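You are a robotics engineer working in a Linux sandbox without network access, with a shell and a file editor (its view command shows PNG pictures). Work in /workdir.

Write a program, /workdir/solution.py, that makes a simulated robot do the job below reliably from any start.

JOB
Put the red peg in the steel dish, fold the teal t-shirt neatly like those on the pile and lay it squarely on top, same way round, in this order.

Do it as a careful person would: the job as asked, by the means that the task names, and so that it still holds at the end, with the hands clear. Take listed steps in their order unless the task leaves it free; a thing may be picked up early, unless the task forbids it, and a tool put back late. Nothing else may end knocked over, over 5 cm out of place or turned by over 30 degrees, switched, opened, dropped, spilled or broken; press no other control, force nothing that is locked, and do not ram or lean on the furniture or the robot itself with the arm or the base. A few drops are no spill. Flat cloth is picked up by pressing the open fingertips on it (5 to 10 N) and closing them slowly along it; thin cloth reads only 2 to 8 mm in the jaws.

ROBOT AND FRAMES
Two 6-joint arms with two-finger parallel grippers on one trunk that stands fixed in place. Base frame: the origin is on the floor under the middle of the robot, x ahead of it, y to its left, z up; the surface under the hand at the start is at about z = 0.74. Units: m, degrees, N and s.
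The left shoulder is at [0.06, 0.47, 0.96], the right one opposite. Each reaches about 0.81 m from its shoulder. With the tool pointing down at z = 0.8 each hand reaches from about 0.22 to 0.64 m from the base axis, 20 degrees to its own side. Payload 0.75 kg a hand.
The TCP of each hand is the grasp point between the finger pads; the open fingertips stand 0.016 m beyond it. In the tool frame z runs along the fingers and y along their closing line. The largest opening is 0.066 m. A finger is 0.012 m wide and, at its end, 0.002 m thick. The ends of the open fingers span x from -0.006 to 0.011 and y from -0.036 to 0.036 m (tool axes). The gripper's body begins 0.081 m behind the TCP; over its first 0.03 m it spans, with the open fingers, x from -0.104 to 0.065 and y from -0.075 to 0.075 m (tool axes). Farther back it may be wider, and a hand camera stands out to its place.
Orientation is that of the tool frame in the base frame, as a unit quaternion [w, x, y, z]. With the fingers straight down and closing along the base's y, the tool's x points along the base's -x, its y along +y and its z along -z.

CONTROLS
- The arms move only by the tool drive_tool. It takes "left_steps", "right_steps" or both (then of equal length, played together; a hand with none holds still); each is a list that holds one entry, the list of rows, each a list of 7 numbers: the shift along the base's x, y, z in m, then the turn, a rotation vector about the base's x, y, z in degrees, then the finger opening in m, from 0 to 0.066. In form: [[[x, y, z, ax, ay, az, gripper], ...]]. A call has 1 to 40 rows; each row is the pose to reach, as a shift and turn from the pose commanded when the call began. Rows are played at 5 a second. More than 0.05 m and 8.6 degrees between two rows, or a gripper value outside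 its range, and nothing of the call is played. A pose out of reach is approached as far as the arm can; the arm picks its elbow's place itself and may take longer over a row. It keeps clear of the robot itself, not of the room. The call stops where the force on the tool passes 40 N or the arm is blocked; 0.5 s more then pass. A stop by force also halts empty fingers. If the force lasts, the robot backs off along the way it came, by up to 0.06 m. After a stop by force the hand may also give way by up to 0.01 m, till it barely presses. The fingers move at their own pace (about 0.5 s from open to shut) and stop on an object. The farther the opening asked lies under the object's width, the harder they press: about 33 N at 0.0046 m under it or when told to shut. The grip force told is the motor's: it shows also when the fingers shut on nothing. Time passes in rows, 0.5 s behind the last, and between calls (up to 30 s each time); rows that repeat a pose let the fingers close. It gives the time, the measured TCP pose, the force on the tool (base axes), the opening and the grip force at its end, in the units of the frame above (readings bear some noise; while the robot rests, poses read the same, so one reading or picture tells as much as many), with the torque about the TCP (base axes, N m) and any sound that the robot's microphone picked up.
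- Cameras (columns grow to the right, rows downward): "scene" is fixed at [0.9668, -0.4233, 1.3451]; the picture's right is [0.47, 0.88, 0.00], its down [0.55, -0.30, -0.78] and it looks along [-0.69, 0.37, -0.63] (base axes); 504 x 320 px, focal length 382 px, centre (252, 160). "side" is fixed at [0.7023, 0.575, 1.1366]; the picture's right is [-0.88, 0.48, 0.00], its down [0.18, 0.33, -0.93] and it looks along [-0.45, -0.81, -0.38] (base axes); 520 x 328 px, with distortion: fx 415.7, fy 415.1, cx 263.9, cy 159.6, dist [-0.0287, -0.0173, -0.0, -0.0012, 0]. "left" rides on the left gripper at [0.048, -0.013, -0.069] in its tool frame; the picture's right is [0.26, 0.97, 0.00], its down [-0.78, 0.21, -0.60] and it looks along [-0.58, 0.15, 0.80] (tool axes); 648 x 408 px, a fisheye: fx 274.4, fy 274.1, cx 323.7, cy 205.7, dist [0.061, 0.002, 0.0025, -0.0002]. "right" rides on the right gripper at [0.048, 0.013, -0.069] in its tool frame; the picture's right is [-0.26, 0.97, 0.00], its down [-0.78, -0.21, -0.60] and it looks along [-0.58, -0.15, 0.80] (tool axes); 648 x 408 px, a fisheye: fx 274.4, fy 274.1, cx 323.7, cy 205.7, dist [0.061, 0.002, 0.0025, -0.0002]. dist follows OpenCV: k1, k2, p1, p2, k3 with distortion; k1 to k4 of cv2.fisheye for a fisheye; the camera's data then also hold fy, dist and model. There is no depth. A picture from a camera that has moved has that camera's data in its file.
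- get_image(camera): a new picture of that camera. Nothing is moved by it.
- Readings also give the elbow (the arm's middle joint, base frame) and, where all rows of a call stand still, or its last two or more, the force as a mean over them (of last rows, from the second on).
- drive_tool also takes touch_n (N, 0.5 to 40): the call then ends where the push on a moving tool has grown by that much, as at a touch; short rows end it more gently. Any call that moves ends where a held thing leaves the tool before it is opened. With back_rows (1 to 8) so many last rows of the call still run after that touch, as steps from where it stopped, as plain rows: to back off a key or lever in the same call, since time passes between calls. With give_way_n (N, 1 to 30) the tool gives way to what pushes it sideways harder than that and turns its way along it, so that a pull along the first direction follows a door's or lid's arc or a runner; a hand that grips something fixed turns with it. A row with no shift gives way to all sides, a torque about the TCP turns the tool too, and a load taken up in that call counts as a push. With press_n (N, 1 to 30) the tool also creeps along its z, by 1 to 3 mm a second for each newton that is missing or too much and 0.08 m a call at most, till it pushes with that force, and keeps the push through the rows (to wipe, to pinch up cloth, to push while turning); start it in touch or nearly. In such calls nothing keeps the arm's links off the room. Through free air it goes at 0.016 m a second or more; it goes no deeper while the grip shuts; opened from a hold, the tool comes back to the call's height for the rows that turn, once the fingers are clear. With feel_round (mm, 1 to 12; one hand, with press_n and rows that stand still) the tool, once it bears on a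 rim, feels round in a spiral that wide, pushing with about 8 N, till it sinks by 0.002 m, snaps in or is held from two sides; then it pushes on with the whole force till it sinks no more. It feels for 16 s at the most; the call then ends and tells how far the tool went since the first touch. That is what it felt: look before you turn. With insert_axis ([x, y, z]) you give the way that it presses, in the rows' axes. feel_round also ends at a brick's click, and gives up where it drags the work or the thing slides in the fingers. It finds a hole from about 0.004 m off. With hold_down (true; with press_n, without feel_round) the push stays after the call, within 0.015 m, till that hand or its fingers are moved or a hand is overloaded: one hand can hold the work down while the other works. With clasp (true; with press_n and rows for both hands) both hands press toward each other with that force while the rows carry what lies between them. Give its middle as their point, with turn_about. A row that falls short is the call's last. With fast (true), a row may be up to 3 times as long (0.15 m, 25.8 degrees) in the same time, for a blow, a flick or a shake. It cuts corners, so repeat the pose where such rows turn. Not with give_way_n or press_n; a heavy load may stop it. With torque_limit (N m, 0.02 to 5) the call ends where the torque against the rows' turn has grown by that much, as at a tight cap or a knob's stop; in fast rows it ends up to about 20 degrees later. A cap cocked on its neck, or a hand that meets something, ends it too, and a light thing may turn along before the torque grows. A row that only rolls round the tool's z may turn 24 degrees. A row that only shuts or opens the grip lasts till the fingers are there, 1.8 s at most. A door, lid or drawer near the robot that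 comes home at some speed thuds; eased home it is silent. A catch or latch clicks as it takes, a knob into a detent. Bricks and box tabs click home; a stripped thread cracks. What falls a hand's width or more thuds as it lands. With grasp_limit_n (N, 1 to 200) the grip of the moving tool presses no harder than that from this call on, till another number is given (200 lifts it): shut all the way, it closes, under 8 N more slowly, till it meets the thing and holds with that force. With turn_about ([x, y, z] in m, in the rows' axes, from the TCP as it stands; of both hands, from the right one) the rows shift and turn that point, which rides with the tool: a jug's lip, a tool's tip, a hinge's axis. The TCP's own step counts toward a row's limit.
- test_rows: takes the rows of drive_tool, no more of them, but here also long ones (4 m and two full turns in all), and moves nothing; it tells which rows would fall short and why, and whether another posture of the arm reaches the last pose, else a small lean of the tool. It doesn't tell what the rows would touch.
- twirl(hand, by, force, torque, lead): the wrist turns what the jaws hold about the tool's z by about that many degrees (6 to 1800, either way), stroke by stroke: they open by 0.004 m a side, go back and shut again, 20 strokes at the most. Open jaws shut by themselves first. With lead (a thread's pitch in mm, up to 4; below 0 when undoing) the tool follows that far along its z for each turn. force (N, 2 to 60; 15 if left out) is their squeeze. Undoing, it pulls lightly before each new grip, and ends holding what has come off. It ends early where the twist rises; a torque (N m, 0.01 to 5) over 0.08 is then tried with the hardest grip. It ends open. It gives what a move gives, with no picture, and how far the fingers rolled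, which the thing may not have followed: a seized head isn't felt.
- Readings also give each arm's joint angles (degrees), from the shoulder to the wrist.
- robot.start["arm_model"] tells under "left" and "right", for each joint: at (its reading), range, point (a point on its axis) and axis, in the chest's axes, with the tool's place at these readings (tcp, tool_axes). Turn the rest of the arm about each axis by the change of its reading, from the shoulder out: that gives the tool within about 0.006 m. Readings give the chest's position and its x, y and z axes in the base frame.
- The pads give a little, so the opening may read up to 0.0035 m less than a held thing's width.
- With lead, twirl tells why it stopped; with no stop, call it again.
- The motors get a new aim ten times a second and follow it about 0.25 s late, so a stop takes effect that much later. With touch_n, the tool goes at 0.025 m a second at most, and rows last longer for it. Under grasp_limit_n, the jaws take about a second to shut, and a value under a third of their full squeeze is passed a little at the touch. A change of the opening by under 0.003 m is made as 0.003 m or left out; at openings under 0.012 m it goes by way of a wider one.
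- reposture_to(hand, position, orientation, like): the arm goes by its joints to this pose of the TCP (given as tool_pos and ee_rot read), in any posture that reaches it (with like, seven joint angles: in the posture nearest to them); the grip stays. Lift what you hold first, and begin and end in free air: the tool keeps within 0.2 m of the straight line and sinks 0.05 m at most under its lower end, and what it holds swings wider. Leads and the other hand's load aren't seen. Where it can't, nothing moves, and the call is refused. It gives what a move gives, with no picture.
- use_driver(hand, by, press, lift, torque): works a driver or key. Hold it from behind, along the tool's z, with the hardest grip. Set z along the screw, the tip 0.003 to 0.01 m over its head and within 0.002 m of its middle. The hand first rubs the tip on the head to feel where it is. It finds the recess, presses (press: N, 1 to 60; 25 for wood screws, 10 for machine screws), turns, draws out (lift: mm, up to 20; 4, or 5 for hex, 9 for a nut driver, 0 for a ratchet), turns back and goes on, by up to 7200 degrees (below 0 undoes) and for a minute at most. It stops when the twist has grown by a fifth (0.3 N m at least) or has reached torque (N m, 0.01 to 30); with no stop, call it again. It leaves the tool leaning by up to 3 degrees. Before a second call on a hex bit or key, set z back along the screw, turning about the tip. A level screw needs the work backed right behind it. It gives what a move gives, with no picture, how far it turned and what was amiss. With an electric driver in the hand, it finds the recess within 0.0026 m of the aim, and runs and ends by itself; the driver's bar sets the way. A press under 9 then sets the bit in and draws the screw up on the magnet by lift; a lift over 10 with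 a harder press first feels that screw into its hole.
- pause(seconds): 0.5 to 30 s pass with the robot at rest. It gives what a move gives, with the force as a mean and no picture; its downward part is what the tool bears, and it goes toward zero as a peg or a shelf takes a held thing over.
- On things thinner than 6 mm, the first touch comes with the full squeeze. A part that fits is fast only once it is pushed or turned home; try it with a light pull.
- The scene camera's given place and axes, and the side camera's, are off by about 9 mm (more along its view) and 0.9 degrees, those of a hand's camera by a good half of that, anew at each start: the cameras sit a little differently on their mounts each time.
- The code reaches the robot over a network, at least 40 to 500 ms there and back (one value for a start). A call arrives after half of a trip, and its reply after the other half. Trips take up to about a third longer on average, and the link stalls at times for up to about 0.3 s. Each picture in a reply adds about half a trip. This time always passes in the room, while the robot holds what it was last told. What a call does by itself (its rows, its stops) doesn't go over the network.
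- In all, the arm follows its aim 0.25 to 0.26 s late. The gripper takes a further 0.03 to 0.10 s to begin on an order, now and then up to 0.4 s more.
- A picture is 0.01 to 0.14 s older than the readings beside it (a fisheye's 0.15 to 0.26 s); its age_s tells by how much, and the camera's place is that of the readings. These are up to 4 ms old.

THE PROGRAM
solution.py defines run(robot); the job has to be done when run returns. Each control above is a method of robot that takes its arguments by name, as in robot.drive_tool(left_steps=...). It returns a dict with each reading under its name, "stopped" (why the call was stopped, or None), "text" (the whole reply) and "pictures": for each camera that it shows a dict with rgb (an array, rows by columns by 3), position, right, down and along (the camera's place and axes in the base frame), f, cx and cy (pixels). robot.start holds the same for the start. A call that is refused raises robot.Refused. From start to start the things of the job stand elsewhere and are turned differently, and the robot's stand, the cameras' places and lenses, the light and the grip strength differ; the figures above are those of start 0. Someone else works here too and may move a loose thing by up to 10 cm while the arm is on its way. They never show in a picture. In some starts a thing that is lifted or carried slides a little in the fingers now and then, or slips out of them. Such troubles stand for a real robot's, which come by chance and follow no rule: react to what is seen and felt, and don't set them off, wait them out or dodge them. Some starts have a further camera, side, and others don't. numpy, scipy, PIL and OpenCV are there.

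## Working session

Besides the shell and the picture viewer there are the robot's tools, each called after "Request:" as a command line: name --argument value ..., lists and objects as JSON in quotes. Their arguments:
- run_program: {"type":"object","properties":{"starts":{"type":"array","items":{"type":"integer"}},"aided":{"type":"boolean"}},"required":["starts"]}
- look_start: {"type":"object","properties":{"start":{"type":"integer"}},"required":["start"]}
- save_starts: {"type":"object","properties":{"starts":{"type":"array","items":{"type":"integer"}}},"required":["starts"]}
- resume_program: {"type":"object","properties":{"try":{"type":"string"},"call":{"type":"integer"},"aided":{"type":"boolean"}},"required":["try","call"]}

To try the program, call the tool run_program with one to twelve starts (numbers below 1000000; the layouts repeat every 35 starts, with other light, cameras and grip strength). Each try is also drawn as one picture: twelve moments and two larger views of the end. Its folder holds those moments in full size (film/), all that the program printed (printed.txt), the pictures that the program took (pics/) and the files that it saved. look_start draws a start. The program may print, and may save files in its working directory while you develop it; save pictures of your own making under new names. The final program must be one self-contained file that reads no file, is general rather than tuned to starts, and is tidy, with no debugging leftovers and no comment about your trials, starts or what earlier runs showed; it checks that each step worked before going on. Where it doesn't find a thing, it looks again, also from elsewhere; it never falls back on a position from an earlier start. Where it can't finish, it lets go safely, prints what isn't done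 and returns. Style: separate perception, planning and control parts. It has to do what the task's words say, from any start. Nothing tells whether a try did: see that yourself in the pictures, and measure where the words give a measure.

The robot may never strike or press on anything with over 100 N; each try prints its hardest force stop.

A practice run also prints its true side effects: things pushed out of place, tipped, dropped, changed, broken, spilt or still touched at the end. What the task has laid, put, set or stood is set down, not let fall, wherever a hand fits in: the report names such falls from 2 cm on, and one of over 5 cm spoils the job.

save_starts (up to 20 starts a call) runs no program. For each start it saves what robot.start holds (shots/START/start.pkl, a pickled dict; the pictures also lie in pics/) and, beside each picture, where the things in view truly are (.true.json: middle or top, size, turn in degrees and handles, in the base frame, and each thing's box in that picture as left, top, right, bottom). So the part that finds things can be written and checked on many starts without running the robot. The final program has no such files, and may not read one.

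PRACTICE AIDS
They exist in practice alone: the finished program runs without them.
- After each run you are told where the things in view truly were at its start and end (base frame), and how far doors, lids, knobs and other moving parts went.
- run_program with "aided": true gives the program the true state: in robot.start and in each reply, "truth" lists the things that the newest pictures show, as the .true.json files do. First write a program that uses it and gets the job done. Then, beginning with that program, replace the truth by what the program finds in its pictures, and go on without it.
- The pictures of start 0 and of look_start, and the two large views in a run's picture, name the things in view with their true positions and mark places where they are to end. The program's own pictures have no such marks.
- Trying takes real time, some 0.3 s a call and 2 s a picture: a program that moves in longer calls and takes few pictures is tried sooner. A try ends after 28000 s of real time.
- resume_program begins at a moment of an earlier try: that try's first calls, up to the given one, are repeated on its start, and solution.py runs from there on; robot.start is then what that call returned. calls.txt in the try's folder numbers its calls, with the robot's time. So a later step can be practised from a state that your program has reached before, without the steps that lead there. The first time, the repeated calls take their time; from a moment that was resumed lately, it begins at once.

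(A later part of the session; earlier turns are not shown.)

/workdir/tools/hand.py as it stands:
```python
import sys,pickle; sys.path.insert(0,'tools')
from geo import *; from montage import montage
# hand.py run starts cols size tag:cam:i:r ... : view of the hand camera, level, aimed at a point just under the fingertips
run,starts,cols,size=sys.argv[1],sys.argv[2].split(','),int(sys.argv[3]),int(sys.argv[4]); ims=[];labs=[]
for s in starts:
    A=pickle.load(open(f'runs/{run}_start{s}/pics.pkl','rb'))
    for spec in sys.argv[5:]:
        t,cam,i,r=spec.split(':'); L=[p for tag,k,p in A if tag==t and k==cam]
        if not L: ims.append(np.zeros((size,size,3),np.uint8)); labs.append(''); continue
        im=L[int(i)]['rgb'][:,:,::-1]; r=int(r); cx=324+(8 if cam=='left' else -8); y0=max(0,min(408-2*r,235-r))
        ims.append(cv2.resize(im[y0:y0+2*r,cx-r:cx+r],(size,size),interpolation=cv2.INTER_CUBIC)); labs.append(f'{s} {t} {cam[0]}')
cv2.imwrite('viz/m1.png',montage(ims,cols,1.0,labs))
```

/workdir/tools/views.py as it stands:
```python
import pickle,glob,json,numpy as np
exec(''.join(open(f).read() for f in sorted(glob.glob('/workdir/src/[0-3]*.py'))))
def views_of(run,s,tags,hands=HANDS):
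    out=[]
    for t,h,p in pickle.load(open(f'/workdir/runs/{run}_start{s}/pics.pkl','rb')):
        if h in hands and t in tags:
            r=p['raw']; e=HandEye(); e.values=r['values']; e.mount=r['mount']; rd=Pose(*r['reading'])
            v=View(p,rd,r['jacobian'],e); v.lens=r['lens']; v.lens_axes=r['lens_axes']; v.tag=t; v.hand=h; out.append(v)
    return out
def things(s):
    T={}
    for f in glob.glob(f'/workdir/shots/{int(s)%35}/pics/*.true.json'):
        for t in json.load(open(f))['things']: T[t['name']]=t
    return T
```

View /workdir/start0/pics/000_scene.png

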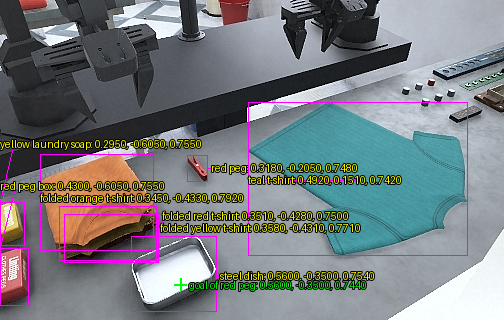

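```bash
cd /workdir; sed -n '/def fold_in_half/,$p' src_old18/40_job.py | head -150; sed -n '/== bundle hover/,/== laying/p' runs/020_start10/log.txt | cut -c1-260
```

```text
    def fold_in_half(self):
        rig, shirt = self.rig, self.shirt
        middle = (shirt.folds["left"] + shirt.folds["right"]) / 2
        bite, apart = V.get('hb', 0.027), V.get('ht', 0.072)
        places = {"left": ((0.0, middle[0] + apart - 0.003), 6, 1, bite), "right": ((0.0, middle[0] - apart), 0, -1, bite)}
        rig.go({"left": hand_pose(shirt.frame(0.03, middle[0] + apart), 0.17, shirt.frame.angle + 90, -13),
                "right": hand_pose(shirt.frame(0.0, -0.19), 0.17, shirt.frame.angle - 90, -13)})
        grips, frames = self.pinch(places, 'half', tilt=V.get('htilt', -13))
        top = V.get('H', 0.26)
        centre = np.mean([grip.spot for grip in grips.values()], 0)
        pull = np.array(V.get('apex', (0.285, -0.15))) - centre
        spread = V.get('spread', 0.009)
        spots = {hand: grip.spot + side * spread * shirt.frame.across for (hand, grip), side in zip(grips.items(), (1, -1))}
        rig.move({hand: grip.carry(descent(spots[hand] + pull, spots[hand], (top, 0.014), 0.0)[::-1], 0, 0, grip.tilt)
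                  for hand, grip in grips.items()}, step=0.03, trust=0.9)
        tag('half lifted'); scene(rig)
        views = [rig.view(hand) for hand in HANDS]
        drag = top - 0.1 - pull @ shirt.frame.along
        far = (0.44 * shirt.scale, middle[1])
        found, quality = max((align(views, shirt.but(shirt.frame.moved(-drag - more, 0)), far, 0.03, 0.003, radius=0.13, swivel=10)
                              for more in (-0.03, 0, 0.03)), key=lambda pair: pair[1])
        show(found, quality); log('  dragged', shirt.frame.local(found.frame.origin).round(3), 'guess', round(drag, 3), 'far', found.frame(*far).round(3))
        frame = found.frame.moved(0, (found.folds["left"][1] + found.folds["right"][1]) / 2)
        twist = wrap(frame.angle - shirt.frame.angle)
        land = V.get('land', 0.425) * shirt.scale
        paths = {}
        for (hand, grip), side in zip(grips.items(), (1, -1)):
            end = frame(land - bite, side * (np.linalg.norm(grip.spot - centre) + spread))
            points = descent(spots[hand] + pull, end, (top, V.get('hz', 0.028)), V.get('sag', 0.4))
            paths[hand] = grip.carry(points, (0, -V.get('hl', 10)), (0, twist + (8 if side > 0 else 0)), grip.tilt)
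        rig.move(paths, step=0.03)
        tag('half over'); [rig.view(hand) for hand in HANDS]
        rig.move({hand: release_path(hand, rig[hand].aim, frame.along, 0.016, V.get('hcomb', 0.03)) for hand in HANDS})
        rig.go({"left": hand_pose((0.38, 0.22), 0.25, -160), "right": hand_pose((0.42, -0.15), 0.25, -36)})
        self.shirt = Garment(frame, shirt.scale).folded(0.185, 0.235)

    def lay_on_pile(self, views):
        rig, shirt = self.rig, self.shirt
        tag('pile')
        seen = rig.look({"left": look_pose("left", (0.35, 0.35)), "right": look_pose("right", self.pile.shirt.middle.origin + [0.03, 0], 0, 0.32)})[1:]
        self.pile = find_pile(seen, shirt.scale, self.pile) or self.pile
        report(self)
        tag('bundle')
        fold = np.mean(shirt.folds["waist"])
        view, = rig.look({"right": look_pose("right", shirt.frame(fold + 0.04, 0.065), shirt.frame.angle - 90, 0.17)})
        shirt, quality = align([view], shirt, slack=0.006)
        show(shirt, quality)
        fold = np.mean(shirt.folds["waist"])
        middle = np.interp(fold + 0.07, (0, shirt.length), (shirt.folds["left"] + shirt.folds["right"]) / 2)
        inward = shirt.frame.angle + np.degrees(np.diff(shirt.folds["waist"])[0] / -0.2)
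        bite = V.get('pb', 0.045)
        grip = EdgeGrip("right", shirt.frame(fold, middle + V.get("pt", 0.0)), inward, -1, bite, lean=V.get('pl', 0), sweep=0.02)
        tag('bundle hover')
        rig.look({"right": grip.at_edge(0.045)})
        rig.press_along({"right": [grip.at_edge(0.012, shut) for shut in np.linspace(0, 1, 9)]}, V.get('pf', 7))
        tag('bundle pinch'); rig.view("right")
        level = self.pile.top - TABLE + 0.005
        length = shirt.folded_length - bite
        goal = self.pile.shirt.middle
        twist = (goal.angle + 180 - inward) % 360
        high = level + length + 0.035
        apex = grip.spot + V.get('fwd', 0.08) * shirt.frame.along
        hang = V.get('hang', -15)
        points = descent(apex, grip.spot, (high, 0.015), V.get('lsag', 0.7))[::-1]
        n = V.get('ln', 11)
        rig.move({"right": grip.carry(points[:n], (grip.lean, hang)) + grip.carry(points[n:], hang)}, step=0.03, trust=0.9)
        tag('hanging'); scene(rig); rig.view("right")
        end = goal(bite - shirt.folded_length / 2 - V.get('px', -0.003), 0)
        start = end + (length + V.get('drag', 0.01)) * goal.along
        rig.move({"right": grip.carry([np.r_[apex + (start - apex) * w, high] for w in np.linspace(0, 1, 8)], hang, (0, twist))}, step=0.03, twist=7)
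        scene(rig); rig.view("right")
        path = grip.carry(descent(start, end, (level + length - V.get('dip', 0.0), level + V.get('pz', 0.024)), V.get('psag', 0.3)), (hang, V.get('pl1', 0)), twist)
        rig.move({"right": path[:6]}, step=0.02)
        tag('laying'); scene(rig); rig.view("right")
        rig.move({"right": path[6:]}, step=0.02)
        tag('laid'); rig.view("right")
        rig.move({"right": release_path("right", rig["right"].aim, -goal.along, V.get('pg', 0.024), V.get('pcomb', 0.02))})
        tag('end')
        rig.look({"right": look_pose("right", self.pile.shirt.middle.origin + [0.0, 0.03], 90, 0.3)})
        rig.look({"right": look_pose("right", self.pile.shirt.middle.origin + [0.01, 0], 0, 0.32)})
        rig.look({"right": hand_pose(self.pile.shirt.middle.origin + [0.03, 0.2], 0.12, 90, -15)}); scene(rig)

    def turn_onto_pile(self, views):
        rig, shirt = self.rig, self.shirt
        tag('slide4')
        goal = self.pile.shirt.middle
        middle = shirt.frame.local(shirt.middle.origin)
        beside = goal.moved(0, (-0.06 - goal.origin[1]) / goal.across[1])
        beside = Frame((max(beside.origin[0], 0.335), beside.origin[1]), goal.angle)
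        self.slide(beside.moved(*-middle), {"left": middle + (0.07, 0.06), "right": middle - (0.07, 0.06)}, {"left": 7, "right": 7})
        tag('pile')
        seen = rig.look({"left": look_pose("left", (0.35, 0.35)), "right": look_pose("right", goal.origin + [0.03, 0], 0, 0.32)})[1:]
        self.pile = find_pile(seen, shirt.scale, self.pile) or self.pile
        report(self)
        tag('bundle')
        views = rig.look({"right": look_pose("right", beside(0.03, 0.0), beside.angle, 0.25)})
        shirt, quality = align(views, self.shirt, slack=0.006)
        show(shirt, quality)
        goal, middle, bite = self.pile.shirt.middle, shirt.middle, V.get('pb', 0.045)
        grip = EdgeGrip("right", middle(V.get('ps', 0.0), shirt.width / 2), middle.angle - 90, 1, bite, sweep=0.02)
        tag('bundle hover')
        rig.look({"right": grip.at_edge(0.045)})
        rig.press_along({"right": [grip.at_edge(0.012, shut) for shut in np.linspace(0, 1, 9)]}, V.get('pf', 7))
        tag('bundle pinch'); rig.view("right")
        level, span = self.pile.top - TABLE + 0.005, shirt.width - bite
        twist, high, lean = wrap(goal.angle - middle.angle), V.get('h1', 0.11), V.get('hang', -20)
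        end = goal(V.get('ps', 0.0), bite - shirt.width / 2 - V.get('px', 0.0))
        rim = goal(V.get('ps', 0.0), self.pile.shirt.width / 2)
        top = grip.spot - span * V.get('tu', 0.9) * middle.across
        points = descent(top, grip.spot, (high, 0.015), V.get('lsag', 0.2))[::-1]
        rig.move({"right": grip.carry(points, (0, lean / 2))}, step=0.03, trust=0.9)
        tag('hanging'); scene(rig); rig.view("right")
        over = rim - V.get('ov', 0.02) * goal.across
        rig.move({"right": grip.carry([np.r_[top + (over - top) * w, high + (V.get('h2', high) - high) * w] for w in np.linspace(0, 1, 8)], (lean / 2, lean), (0, twist))}, step=0.02)
        scene(rig); rig.view("right")
        heights = np.interp(np.linspace(0, 1, 9), (0, V.get('dn', 0.5), 1), (V.get('h2', high), level + 0.032, level + V.get('pz', 0.026)))
        path = grip.carry([np.r_[over + (end - over) * w, z] for w, z in zip(np.linspace(0, 1, 9), heights)], (lean, V.get('pl1', lean)), twist)
        rig.move({"right": path[:5]}, step=0.02)
        tag('laying'); scene(rig); rig.view("right")
        rig.move({"right": path[5:]}, step=0.02)
        tag('laid'); scene(rig); rig.view("right")
        rig.move({"right": release_path("right", rig["right"].aim, -goal.across, V.get('pg', 0.024), V.get('pcomb', 0.02))})
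        tag('end')
        rig.look({"right": look_pose("right", self.pile.shirt.middle.origin + [0.0, 0.03], 90, 0.3)})
        rig.look({"right": look_pose("right", self.pile.shirt.middle.origin + [0.01, 0], 0, 0.32)})
        rig.look({"right": hand_pose(self.pile.shirt.middle.origin + [0.03, 0.2], 0.12, 90, -15)}); scene(rig)

    def do(self):
        self.get_bearings()
        self.put_peg_in_dish()
        tag('slide1')
        self.slide(Frame((0.47, -0.10), 84), {"left": (0.35, 0.06), "right": (0.06, -0.07)}, {"left": -30, "right": 10})
        self.find_shirt('rot')
        self.fold_side(1, 'near')
        self.find_shirt('near')
        tag('slide2')
        self.slide(Frame((0.32, -0.11), 90), {"left": (0.39, -0.03), "right": (0.05, -0.025)}, {"left": -30, "right": 40})
        self.find_shirt('slid')
        self.fold_side(-1, 'far')
        self.find_shirt('far')
        tag('slide3')
        middle = np.mean([self.shirt.folds["left"][0], self.shirt.folds["right"][0]])
        self.slide(Frame((0.363, -0.09), 54), {"left": (0.415, 0.0), "right": (0.04, middle)}, {"left": 0, "right": 80})
        self.find_shirt('strip')
        self.fold_in_half()
        self.turn_onto_pile(self.find_shirt('half'))
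== bundle hover
t=216.3 left tip [0.309 0.186 0.817] err [-4.  4. -0.] dR [ 1.8 -0.  -0.1] F [ 3.4 -1.   5.1] w 0.066
t=216.3 right tip [0.292 0.043 0.815] err [-1. -8. -2.] dR [-1.   0.2  0.2] F [ 0.  -0.2  4.4] w 0.0656
  local left [ 1. -8.]
  local right [-13.  -5.]
t=218.4 left tip [0.311 0.177 0.791] err [-4.  3. -2.] dR [0.7 0.5 0.1] F [0.2 2.8 5.7] w 0.054
t=218.4 right tip [0.279 0.04  0.79 ] err [-1. -5. -2.] dR [-0.3 -0.   0.5] F [1.9 4.5 5.1] w 0.0536
t=219.2 left tip [0.313 0.174 0.77 ] err [-2.  1.  1.] dR [ 0.2 -0.1 -0.1] F [1.1 1.4 4.5] w 0.054
t=219.2 right tip [0.279 0.04  0.764] err [-2. -5. -4.] dR [-0.7  0.3  0. ] F [-1.5 -7.4  5.2] w 0.0536
t=220.2 left tip [0.313 0.174 0.757] err [-1.  1.  1.] dR [ 0.1 -0.4  0.1] F [-1.8  2.3  7.1] w 0.054
t=220.2 right tip [0.279 0.042 0.753] err [-2. -3. -2.] dR [-0.4  0.3  0. ] F [ -5.9 -15.4   5.5] w 0.0536
t=223.4 left tip [0.346 0.166 0.756] err [  6. -14.   1.] dR [-1.6 -0.7 -0.7] F [-9.4  3.7 13.9] w 0.004
t=223.4 right tip [0.304 0.048 0.744] err [ 1. 19. -8.] dR [2.4 0.3 0.1] F [-10.  -14.8  13. ] w 0.0036
== bundle pinch
  truth {'centre': [0.414, 0.096, 0.751], 'top_z': 0.779, 'own_corners': [[0.322, 0.158, 0.76], [0.303, 0.062, 0.749], [0.401, 0.145, 0.749], [0.394, 0.044, 0.755]], 'lies_open': 0.25, 'neck': [0.322, 0.109, 0.742]}
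  truth {'centre': [0.415, 0.096, 0.751], 'top_z': 0.779, 'own_corners': [[0.322, 0.158, 0.76], [0.303, 0.062, 0.749], [0.401, 0.145, 0.749], [0.394, 0.044, 0.755]], 'lies_open': 0.25, 'neck': [0.322, 0.109, 0.742]}
t=227.4 left tip [0.413 0.163 1.017] err [ 9. -3.  3.] dR [ 0.3 -0.2  0.3] F [-15.6   7.4  -6.1] w 0.004
t=227.4 right tip [0.388 0.039 1.012] err [ 6. 14. -1.] dR [ 1.1  0.7 -0.1] F [18.  26.4  7.8] w 0.0032
== hanging
  truth {'centre': [0.415, 0.099, 0.836], 'top_z': 1.043, 'own_corners': [[0.395, 0.151, 1.025], [0.375, 0.043, 1.024], [0.401, 0.148, 0.748], [0.399, 0.048, 0.76]], 'lies_open': 0.18, 'neck': [0.32, 0.105, 0.742]}
  truth {'centre': [0.415, 0.099, 0.836], 'top_z': 1.043, 'own_corners': [[0.395, 0.151, 1.025], [0.375, 0.043, 1.024], [0.401, 0.148, 0.748], [0.399, 0.047, 0.76]], 'lies_open': 0.18, 'neck': [0.32, 0.105, 0.742]}
t=232.3 left tip [ 0.205 -0.08   1.018] err [-1. -3.  4.] dR [ 0.2 -0.2  0.2] F [ 2.3 -4.7  5.6] w 0.004
t=232.3 right tip [ 0.211 -0.221  1.015] err [-3. -1.  2.] dR [ 0.8  0.3 -0.4] F [-9.  -6.6 -5.7] w 0.0032
t=235.7 left tip [ 0.3   -0.072  0.919] err [-0. -0.  2.] dR [-0.3 -0.4 -0.5] F [-11.4  17.3  -0.1] w 0.004
t=235.7 right tip [ 0.308 -0.214  0.915] err [-0.  1.  1.] dR [ 0.7 -0.3 -0.7] F [-11.6  -7.1   0. ] w 0.0032
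== laying
```

```bash
cd /workdir; python3 tools/strip.py 020 0,1,2,3,4,5,6,7,8,9,10,11 8 0.72 0.18,0.48,0.13,0.762 half bundle
```

```text
(no output)
```

View /workdir/viz/m1.png

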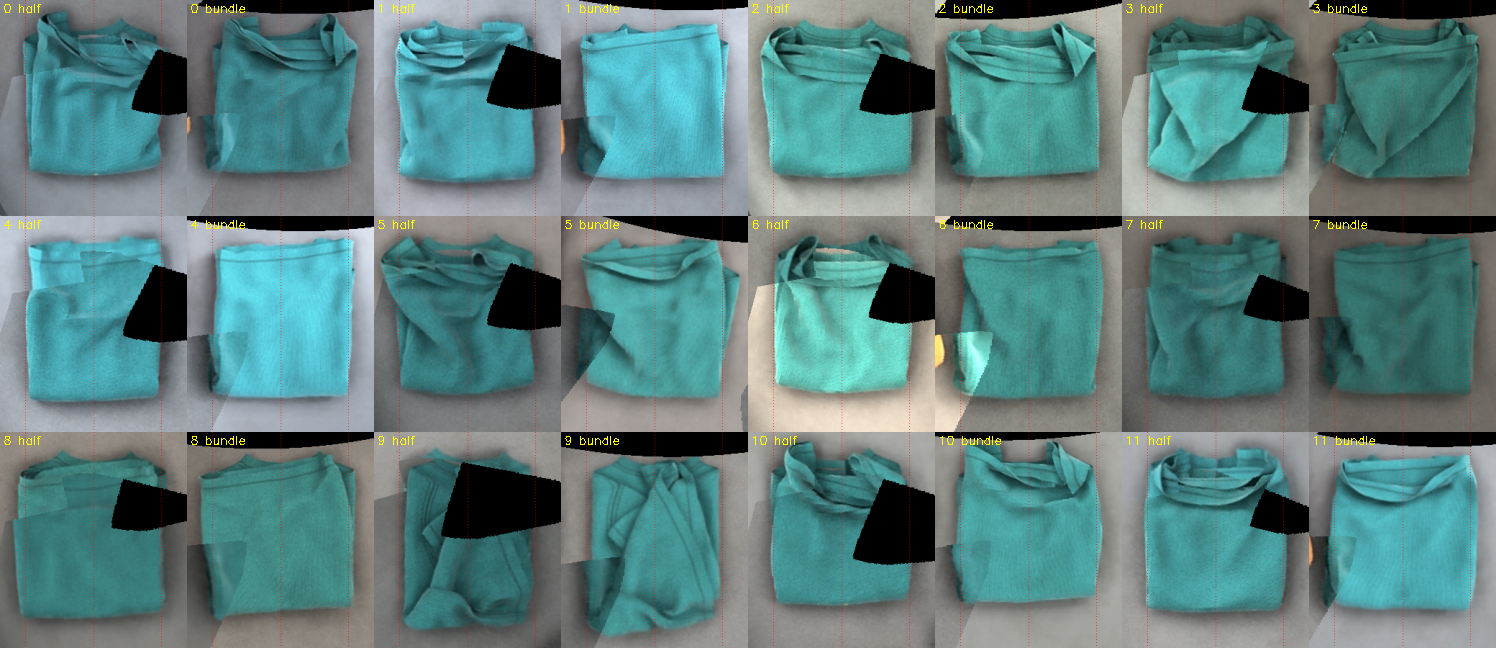

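```bash
cd /workdir; python3 tools/top.py 019 0,1,2,3,4,5,6,7,9,11 5 0.8 0.14,0.52,-0.58,-0.2,0.82 end; cp viz/m1.png viz/m2.png; for s in 0 1 5 7; do sed -n '/== bundle pinch/,/== on pile/p' runs/019_start$s/log.txt | cut -c1-200 | grep -v right; head -1 runs/019_start$s/log.txt; done; python3 tools/crop.py 019 0,1,5,7 4 380 hanging:scene:0:0.28,0.12,0.92,0.17 hanging:scene:1:0.42,-0.14,0.92,0.17 laying:scene:0:0.38,-0.14,0.86,0.17 laid:scene:0:0.36,-0.14,0.82,0.17
```

```text
== bundle pinch
t=282.4 left tip [0.387 0.145 0.995] err [-0.  6. -7.] dR [ 1.8  1.4 -0.1] F [10.3 -8.1 -2.5] w 0.006
== hanging
t=288.9 left tip [ 0.461 -0.108  1.012] err [ 4. -7. 10.] dR [ 1.4 -1.9  0.1] F [-14.3  22.6  -5.5] w 0.0048
t=294.9 left tip [ 0.339 -0.099  0.921] err [-3.  2. -7.] dR [ 0.8 -0.1  0.5] F [ 11.3 -23.    0.2] w 0.0048
== laying
t=300.9 left tip [ 0.277 -0.097  0.829] err [-2.  4.  2.] dR [ 0.2 -0.6  0.1] F [ 1.6 -4.1  5.8] w 0.0048
== laid
t=307.5 left tip [ 0.262 -0.102  0.89 ] err [ 3. -1.  3.] dR [ 0.3 -0.5  0.1] F [ 0.8 -0.4 -7.2] w 0.024
== on pile
{}
== bundle pinch
t=225.2 left tip [0.388 0.15  0.987] err [ 1.  7. -9.] dR [1.7 0.9 0.2] F [ 15.4 -10.9   0.1] w 0.0071
== hanging
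t=229.9 left tip [ 0.476 -0.092  1.006] err [ 2. -7.  9.] dR [ 1.1 -1.5  0.2] F [ 1.8 -1.4  5.6] w 0.0071
t=233.4 left tip [ 0.347 -0.077  0.926] err [-2. -0. -6.] dR [0.5 0.1 0.1] F [ 13.2 -23.8   0.6] w 0.0071
== laying
t=237.2 left tip [ 0.294 -0.072  0.829] err [-3.  2.  5.] dR [-0.5 -0.4  0.4] F [-0.6 -2.3  6.3] w 0.0071
== laid
t=240.1 left tip [ 0.279 -0.07   0.883] err [ 2.  2. -0.] dR [ 0.4 -0.4 -0. ] F [-0.4  2.  -8.1] w 0.0242
== on pile
{'psag': 0.0}
== bundle pinch
t=265.1 left tip [0.369 0.149 0.992] err [-1.  2. -8.] dR [ 1.6  0.9 -0.3] F [14.8 -8.4 -0.5] w 0.0066
== hanging
t=271.0 left tip [ 0.446 -0.099  1.01 ] err [ 6. -3. 10.] dR [ 0.7 -1.6  0.4] F [-14.9  23.4  -6.4] w 0.0066
t=275.8 left tip [ 0.328 -0.09   0.922] err [-2. -1. -6.] dR [0.9 0.  0.1] F [ 13.  -23.2  -0.8] w 0.0066
== laying
t=280.5 left tip [ 0.266 -0.084  0.834] err [-3.  2.  1.] dR [-0.4 -0.3  0.3] F [ 1.5 -5.1  6.3] w 0.0066
== laid
t=285.8 left tip [ 0.253 -0.083  0.895] err [4. 1. 2.] dR [ 0.7 -0.6  0.3] F [ 0.9  0.5 -8.7] w 0.0237
== on pile
{'pb': 0.048, 'hb': 0.02}
== bundle pinch
t=251.1 left tip [0.377 0.153 1.001] err [ 1.  1. -3.] dR [ 1.5  0.6 -0.1] F [ 0.4 -0.5 -9.2] w 0.0056
== hanging
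t=256.5 left tip [ 0.439 -0.09   1.011] err [ 0. -2.  6.] dR [ 0.9 -1.2  0.3] F [-13.1  17.8  -4.6] w 0.0055
t=260.9 left tip [ 0.318 -0.084  0.921] err [-4.  2. -8.] dR [0.7 0.8 0.7] F [ 12.7 -23.4  -0.7] w 0.0056
== laying
t=272.6 left tip [ 0.254 -0.082  0.832] err [-4.  3.  5.] dR [-0.6 -0.9 -0.4] F [ 1.7 -4.3  7.5] w 0.0056
== laid
t=277.2 left tip [ 0.241 -0.084  0.885] err [ 3.  0. -2.] dR [ 0.8 -0.5 -0. ] F [-0.2 -0.3 -8.6] w 0.0237
== on pile
{'hang': -10, 'hb': 0.026}
```

View /workdir/viz/m2.png

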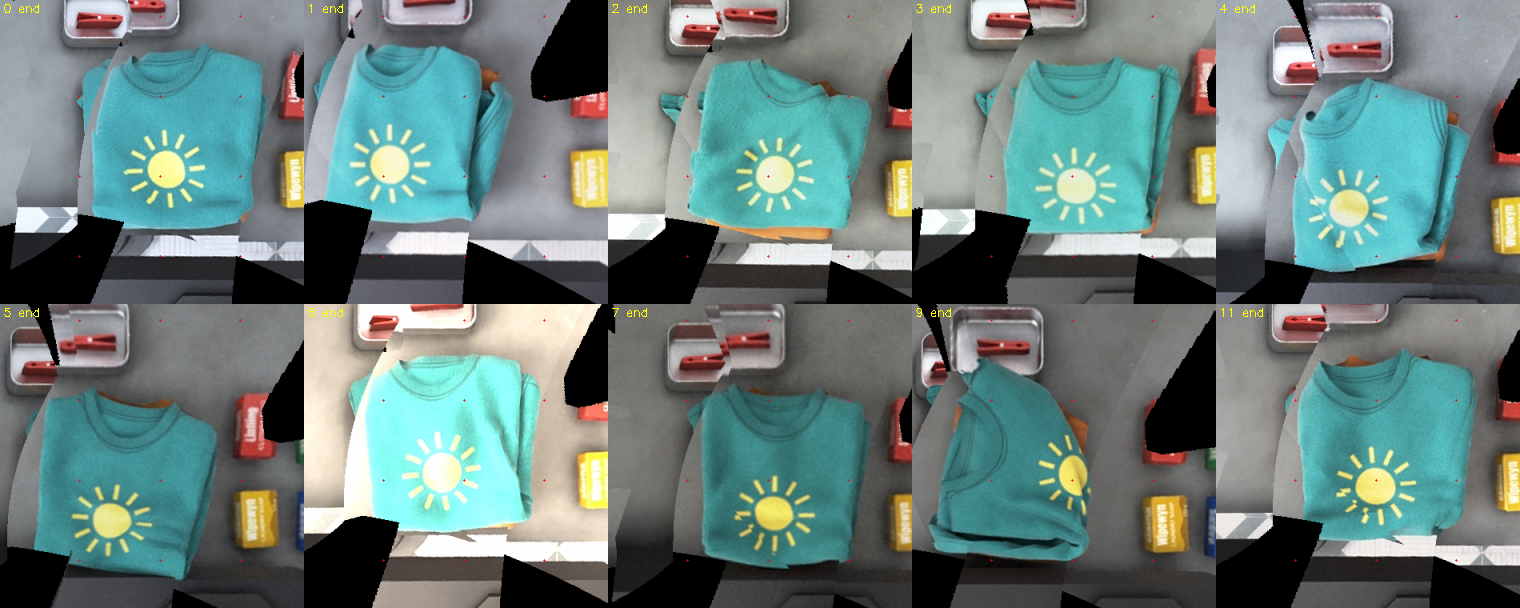

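View /workdir/viz/m1.png

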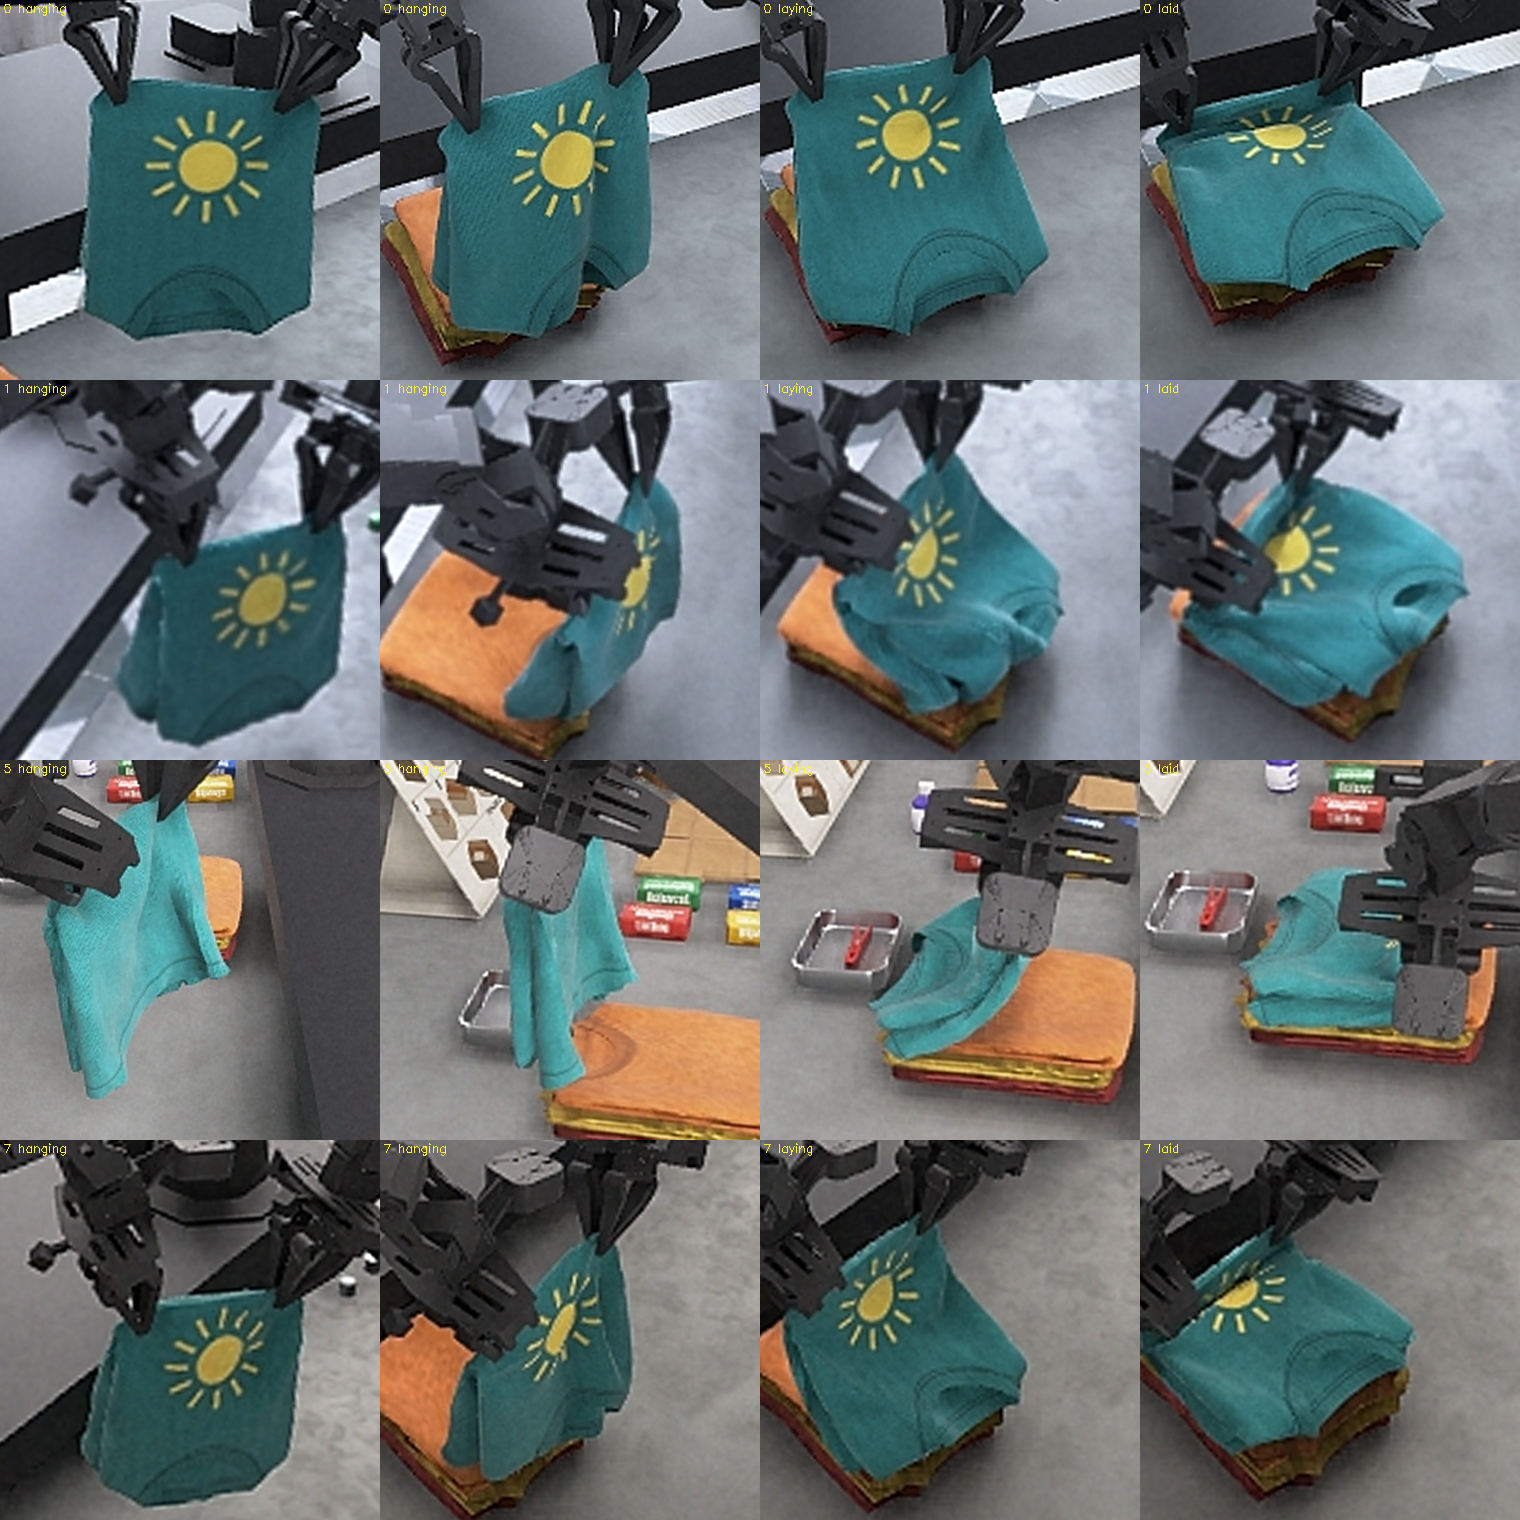

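```bash
cd /workdir; for r in 020_start3 020_start9 020_start4 019_start4 019_start9; do echo "#### $r"; head -1 runs/$r/log.txt; sed -n '/== strip/,/== slide4/p' runs/$r/log.txt | cut -c1-210 | grep -v "^==" | awk 'NR>2' | grep -E "SHIRT|local|dragged|MISSED|!!|w 0.00|truth" | cut -c1-200; done; for s in 0 1 2 3 4 5 6 7 8 9 10 11; do head -1 runs/019_start$s/log.txt; done; grep -B3 -h '!!' runs/020_start*/log.txt | grep -E '!!' | cut -c1-200 | head -20; for s in 0 1 2 3 4 5 6 7 8 9 10 11; do awk '/^==/{t=$0} /!!/{print FILENAME, t}' runs/020_start$s/log.txt; done
```

```text
#### 020_start3
{'psag': 0.7}
  truth {'centre': [0.495, 0.094, 0.747], 'top_z': 0.766, 'own_corners': [[0.396, -0.101, 0.749], [0.34, -0.067, 0.761], [0.584, 0.153, 0.754], [0.529, 0.213, 0.76]], 'lies_open': 0.55, 'neck': [0.613
  SHIRT [ 0.36  -0.087] 57.7 {'left': [0.084, 0.078], 'right': [-0.101, -0.116]} q 0.83
  local left [ 5. -2.]
  local right [3. 0.]
t=149.0 left tip [ 0.317 -0.04   0.753] err [  1. -14.   4.] dR [-2.1 -1.3 -1.4] F [  5.  -20.5  12.2] w 0.003
t=149.0 right tip [ 0.438 -0.115  0.745] err [-2.  2. -4.] dR [-0.1  0.1 -0.7] F [-16.6 -14.1  12.5] w 0.0037
  truth {'centre': [0.492, 0.089, 0.747], 'top_z': 0.765, 'own_corners': [[0.394, -0.103, 0.754], [0.326, -0.062, 0.762], [0.582, 0.148, 0.753], [0.527, 0.207, 0.76]], 'lies_open': 0.55, 'neck': [0.60
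t=153.6 left tip [ 0.263 -0.119  0.994] err [ 0. -1. -8.] dR [1.6 0.2 0.4] F [ 10.6 -33.1   7.4] w 0.003
t=153.6 right tip [ 0.399 -0.202  0.998] err [ 3.  0. -3.] dR [-1.2 -0.   0.2] F [16.3 12.9  5. ] w 0.0033
  truth {'centre': [0.382, -0.093, 0.816], 'top_z': 1.01, 'own_corners': [[0.365, -0.174, 1.007], [0.283, -0.123, 1.01], [0.451, -0.062, 0.754], [0.389, -0.008, 0.76]], 'lies_open': 0.35, 'neck': [0.4
  SHIRT [ 0.227 -0.322] 58.0 {'left': [0.084, 0.079], 'right': [-0.101, -0.116]} q 1.0
  dragged [-0.27  -0.013] guess 0.26 far [0.477 0.043]
t=159.3 left tip [0.37  0.04  0.775] err [-9.  5.  6.] dR [-1.2  1.1 -0.2] F [ 3.9 -4.7  6.8] w 0.003
t=159.3 right tip [ 0.503 -0.048  0.773] err [-10.   0.   4.] dR [0.1 1.3 0.2] F [3.8 4.5 4.7] w 0.0033
  truth {'centre': [0.413, -0.055, 0.753], 'top_z': 0.797, 'own_corners': [[0.472, -0.025, 0.791], [0.395, 0.048, 0.786], [0.451, -0.063, 0.751], [0.391, -0.009, 0.754]], 'lies_open': 0.27, 'neck': [0
  truth {'centre': [0.414, -0.054, 0.753], 'top_z': 0.795, 'own_corners': [[0.519, 0.028, 0.745], [0.41, 0.065, 0.747], [0.451, -0.063, 0.752], [0.391, -0.009, 0.756]], 'lies_open': 0.28, 'neck': [0.4
  SHIRT [ 0.267 -0.345] 62.7 {'left': [0.11, 0.098], 'right': [-0.08, -0.095], 'waist': [0.23, 0.236]} q 0.88
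#### 020_start9
{'pz': 0.03, 'pl1': -16, 'tl': 33}
  truth {'centre': [0.478, 0.106, 0.747], 'top_z': 0.769, 'own_corners': [[0.401, -0.106, 0.761], [0.285, -0.03, 0.753], [0.571, 0.162, 0.752], [0.483, 0.227, 0.764]], 'lies_open': 0.54, 'neck': [0.59
  SHIRT [ 0.364 -0.089] 56.0 {'left': [0.111, 0.104], 'right': [-0.094, -0.062]} q 0.83
  local left [-1.  6.]
  local right [3. 2.]
t=142.2 left tip [ 0.312 -0.032  0.744] err [  9. -22.  -6.] dR [-3.4 -1.6 -1.1] F [  1.9 -13.4  12.9] w 0.0016
t=142.2 right tip [ 0.429 -0.109  0.744] err [-1.  2. -6.] dR [-0.2  0.1 -0.4] F [-13.6 -12.1  11.7] w 0.0038
  truth {'centre': [0.478, 0.102, 0.747], 'top_z': 0.766, 'own_corners': [[0.403, -0.104, 0.758], [0.297, -0.021, 0.746], [0.572, 0.162, 0.752], [0.481, 0.223, 0.764]], 'lies_open': 0.53, 'neck': [0.5
t=144.4 right tip [ 0.441 -0.117  0.801] err [0. 0. 0.] dR [0. 0. 0.] F [9.9 8.5 0.4] w 0.0035
  !! False stopped in row 4 (left hand): the held thing left the tool; the commanded pose is now the measured one ['stopped in row 4 (left hand): the held thing left the tool; the commanded pose is no
  truth {'centre': [0.481, 0.094, 0.751], 'top_z': 0.816, 'own_corners': [[0.415, -0.096, 0.816], [0.297, -0.032, 0.751], [0.572, 0.159, 0.752], [0.478, 0.214, 0.764]], 'lies_open': 0.53, 'neck': [0.5
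  SHIRT [ 0.255 -0.289] 56.6 {'left': [0.111, 0.104], 'right': [-0.094, -0.062]} q 1.0
  dragged [-0.227 -0.021] guess 0.26 far [0.479 0.088]
t=151.6 right tip [ 0.507 -0.005  0.753] err [ -8.   1. -15.] dR [-0.9  2.5  0.3] F [16.4 12.2 -3.9] w 0.0035
  truth {'centre': [0.451, -0.071, 0.753], 'top_z': 0.792, 'own_corners': [[0.483, 0.02, 0.768], [0.477, -0.181, 0.764], [0.505, -0.068, 0.751], [0.411, -0.012, 0.764]], 'lies_open': 0.29, 'neck': [0.
  truth {'centre': [0.465, -0.056, 0.752], 'top_z': 0.79, 'own_corners': [[0.52, 0.054, 0.752], [0.481, -0.169, 0.761], [0.519, -0.058, 0.751], [0.43, 0.007, 0.763]], 'lies_open': 0.29, 'neck': [0.54,
  SHIRT [ 0.293 -0.323] 57.1 {'left': [0.097, 0.09], 'right': [-0.084, -0.076], 'waist': [0.219, 0.206]} q 0.95
#### 020_start4
{'psag': 0.1}
  truth {'centre': [0.511, 0.091, 0.747], 'top_z': 0.77, 'own_corners': [[0.421, -0.117, 0.754], [0.377, -0.087, 0.758], [0.571, 0.188, 0.757], [0.54, 0.213, 0.76]], 'lies_open': 0.51, 'neck': [0.626,
  SHIRT [ 0.355 -0.085] 58.6 {'left': [0.062, 0.049], 'right': [-0.115, -0.127]} q 0.88
  local left [13.  4.]
  local right [4. 1.]
t=145.8 left tip [ 0.337 -0.038  0.747] err [  5. -10.  -3.] dR [-1.9 -0.7 -1.3] F [  2.  -13.8   9.9] w 0.0034
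t=145.8 right tip [ 0.451 -0.12   0.747] err [-2.  3. -3.] dR [ 0.2 -0.6  0.2] F [-14.8 -11.7  13.8] w 0.0036
  truth {'centre': [0.509, 0.091, 0.747], 'top_z': 0.77, 'own_corners': [[0.432, -0.112, 0.767], [0.361, -0.075, 0.762], [0.57, 0.187, 0.757], [0.539, 0.212, 0.76]], 'lies_open': 0.5, 'neck': [0.625, 
t=150.1 left tip [ 0.279 -0.118  0.995] err [-1.  3. -7.] dR [2.6 0.2 0.1] F [  9.6 -27.4   3.8] w 0.0034
t=150.1 right tip [ 0.412 -0.207  0.997] err [ 3.  2. -4.] dR [-0.7 -0.3  1.5] F [16.5 13.5  4.9] w 0.0034
  truth {'centre': [0.388, -0.079, 0.82], 'top_z': 1.015, 'own_corners': [[0.402, -0.184, 1.014], [0.314, -0.14, 1.015], [0.419, -0.011, 0.757], [0.386, 0.01, 0.759]], 'lies_open': 0.32, 'neck': [0.46
  truth {'centre': [0.388, -0.079, 0.82], 'top_z': 1.015, 'own_corners': [[0.402, -0.184, 1.014], [0.314, -0.14, 1.015], [0.419, -0.011, 0.757], [0.386, 0.01, 0.759]], 'lies_open': 0.32, 'neck': [0.46
  SHIRT [ 0.2   -0.291] 57.7 {'left': [0.062, 0.049], 'right': [-0.115, -0.124]} q 1.0
  dragged [-0.257  0.025] guess 0.26 far [0.469 0.062]
t=155.7 left tip [0.363 0.059 0.774] err [-8.  5.  5.] dR [-1.3  1.1  0.2] F [ 2.1 -2.8  6.3] w 0.0034
t=155.7 right tip [ 0.491 -0.031  0.762] err [-12.  -3.  -7.] dR [-0.2  1.5 -0.1] F [16.  16.  -5.7] w 0.0034
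  truth {'centre': [0.409, -0.037, 0.753], 'top_z': 0.793, 'own_corners': [[0.471, -0.023, 0.781], [0.41, 0.063, 0.793], [0.418, -0.017, 0.756], [0.383, 0.005, 0.752]], 'lies_open': 0.25, 'neck': [0.4
  truth {'centre': [0.41, -0.037, 0.753], 'top_z': 0.793, 'own_corners': [[0.471, -0.023, 0.781], [0.41, 0.063, 0.793], [0.418, -0.017, 0.756], [0.383, 0.005, 0.752]], 'lies_open': 0.25, 'neck': [0.46
  truth {'centre': [0.412, -0.034, 0.752], 'top_z': 0.778, 'own_corners': [[0.514, 0.053, 0.742], [0.428, 0.092, 0.742], [0.418, -0.018, 0.757], [0.383, 0.005, 0.753]], 'lies_open': 0.28, 'neck': [0.4
  SHIRT [ 0.262 -0.321] 63.7 {'left': [0.091, 0.093], 'right': [-0.083, -0.091], 'waist': [0.227, 0.225]} q 0.89
#### 019_start4
{'pb': 0.032}
  SHIRT [ 0.361 -0.091] 57.0 {'left': [0.083, 0.087], 'right': [-0.101, -0.094]} q 0.87
  local left [10.  3.]
  local right [6. 0.]
t=147.4 left tip [ 0.329 -0.033  0.748] err [  5. -11.  -2.] dR [-2.1 -0.9 -1.4] F [  3.7 -17.4  12.1] w 0.0036
t=147.4 right tip [ 0.443 -0.119  0.747] err [-4.  1. -3.] dR [-0.2 -0.3  0.1] F [-15.1 -12.9  12.5] w 0.0036
t=151.6 left tip [ 0.27  -0.11   0.997] err [ 1.  3. -5.] dR [ 2.1  0.4 -0.1] F [  6.5 -19.1   1.3] w 0.0036
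t=151.6 right tip [ 0.4   -0.204  0.998] err [ 0. -0. -3.] dR [-1.2  0.3  0.7] F [16.  13.5  4.6] w 0.0029
  SHIRT [ 0.197 -0.307] 55.9 {'left': [0.083, 0.087], 'right': [-0.101, -0.094]} q 1.0
  dragged [-0.271  0.02 ] guess 0.26 far [0.448 0.058]
t=156.9 left tip [0.341 0.057 0.773] err [-8.  4.  4.] dR [-1.3  0.7  0.3] F [ 2.9 -3.8  4.3] w 0.0036
t=156.9 right tip [ 0.47  -0.037  0.766] err [-10.  -1.  -2.] dR [-0.3  1.3 -0.1] F [13.  13.  -2.5] w 0.0029
  SHIRT [ 0.213 -0.326] 58.9 {'left': [0.067, 0.106], 'right': [-0.089, -0.086], 'waist': [0.242, 0.241]} q 0.89
#### 019_start9
{'ps': 0.008, 'hb': 0.02}
  SHIRT [ 0.36  -0.088] 57.8 {'left': [0.087, 0.072], 'right': [-0.109, -0.106]} q 0.84
  local left [6. 0.]
  local right [-1.  1.]
t=143.0 left tip [ 0.323 -0.038  0.744] err [  4. -12.  -6.] dR [-2.  -1.1 -1.3] F [  3.2 -16.6  11.5] w 0.0038
t=143.0 right tip [ 0.444 -0.112  0.742] err [ 4.  7. -7.] dR [ 0.7 -1.  -0.7] F [-13.7 -11.5  12.1] w 0.0026
t=147.1 left tip [ 0.263 -0.118  0.996] err [-2.  0. -6.] dR [ 2.2  0.5 -0. ] F [  6.1 -21.1   2.9] w 0.0035
t=147.1 right tip [ 0.405 -0.202  0.995] err [10.  2. -6.] dR [-0.7 -0.9 -0.1] F [14.9 11.   4.2] w 0.0026
  SHIRT [ 0.193 -0.313] 56.9 {'left': [0.087, 0.072], 'right': [-0.109, -0.105]} q 1.0
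  dragged [-0.279  0.022] guess 0.26 far [0.446 0.045]
t=152.3 left tip [0.343 0.047 0.771] err [-8.  6.  2.] dR [-1.1  0.8 -0.1] F [ 1.2 -2.8  5.7] w 0.0035
t=152.3 right tip [ 0.47  -0.047  0.761] err [-10.  -4.  -7.] dR [-0.2  1.8  0.1] F [19.  16.1 -5.3] w 0.0019
  SHIRT [ 0.245 -0.335] 66.3 {'left': [0.083, 0.08], 'right': [-0.094, -0.116], 'waist': [0.226, 0.241]} q 0.88
{}
{'psag': 0.0}
{'psag': 0.6}
{'drag': 0.015, 'dip': 0.01}
{'pb': 0.032}
{'pb': 0.048, 'hb': 0.02}
{'hang': -24, 'hb': 0.02}
{'hang': -10, 'hb': 0.026}
{'pt': 0.068, 'hb': 0.026}
{'ps': 0.008, 'hb': 0.02}
{'t1': 30, 'land': 0.395}
{'tl': 22, 't1': 30, 'land': 0.395}
  !! False stopped in row 3 (right hand): the force on the tool passed its limit at 40 N (the readings are from after the stop); the commanded pose is now the measured one ['stopped in row 3 (right ha
  !! False stopped in row 3 (right hand): the force on the tool passed its limit at 40 N (the readings are from after the stop); the commanded pose is now the measured one ['stopped in row 3 (right ha
  !! False stopped in row 2 (right hand): the force on the tool passed its limit at 40 N (the readings are from after the stop); the commanded pose is now the measured one ['stopped in row 2 (right ha
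  !! False stopped in row 3 (right hand): the force on the tool passed its limit at 40 N (the readings are from after the stop); the commanded pose is now the measured one ['stopped in row 3 (right ha
  !! False stopped in row 3 (left hand): the force on the tool passed its limit at 40 N (the readings are from after the stop); the commanded pose is now the measured one ['stopped in row 3 (left hand
  !! False stopped in row 3 (right hand): the force on the tool passed its limit at 40 N (the readings are from after the stop); the commanded pose is now the measured one ['stopped in row 3 (right ha
  !! False stopped in row 3 (right hand): the force on the tool passed its limit at 42 N (the readings are from after the stop); the commanded pose is now the measured one ['stopped in row 3 (right ha
  !! False stopped in row 4 (right hand): the force on the tool passed its limit at 40 N (the readings are from after the stop); the commanded pose is now the measured one ['stopped in row 4 (right ha
  !! False stopped in row 4 (right hand): the force on the tool passed its limit at 40 N (the readings are from after the stop); the commanded pose is now the measured one ['stopped in row 4 (right ha
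  !! False stopped in row 3 (right hand): the force on the tool passed its limit at 49 N (the readings are from after the stop); the commanded pose is now the measured one ['stopped in row 3 (right ha
  !! False stopped in row 4 (left hand): the held thing left the tool; the commanded pose is now the measured one ['stopped in row 4 (left hand): the held thing left the tool; the commanded pose is no
runs/020_start0/log.txt == pile
runs/020_start2/log.txt == pile
runs/020_start3/log.txt == pile
runs/020_start3/log.txt == return
runs/020_start6/log.txt == pile
runs/020_start7/log.txt == return
runs/020_start8/log.txt == pile
runs/020_start8/log.txt == pile
runs/020_start8/log.txt == pile
runs/020_start9/log.txt == half pinch
runs/020_start11/log.txt == pile
```

```bash
cd /workdir; python3 tools/hand.py 020 3,9,4,2 6 250 "half hover:left:0:200" "half hover:right:0:200" "half pinch:left:0:170" "half pinch:right:0:170" "half lifted:left:0:200" "half lifted:right:0:200"
```

```text
(no output)
```

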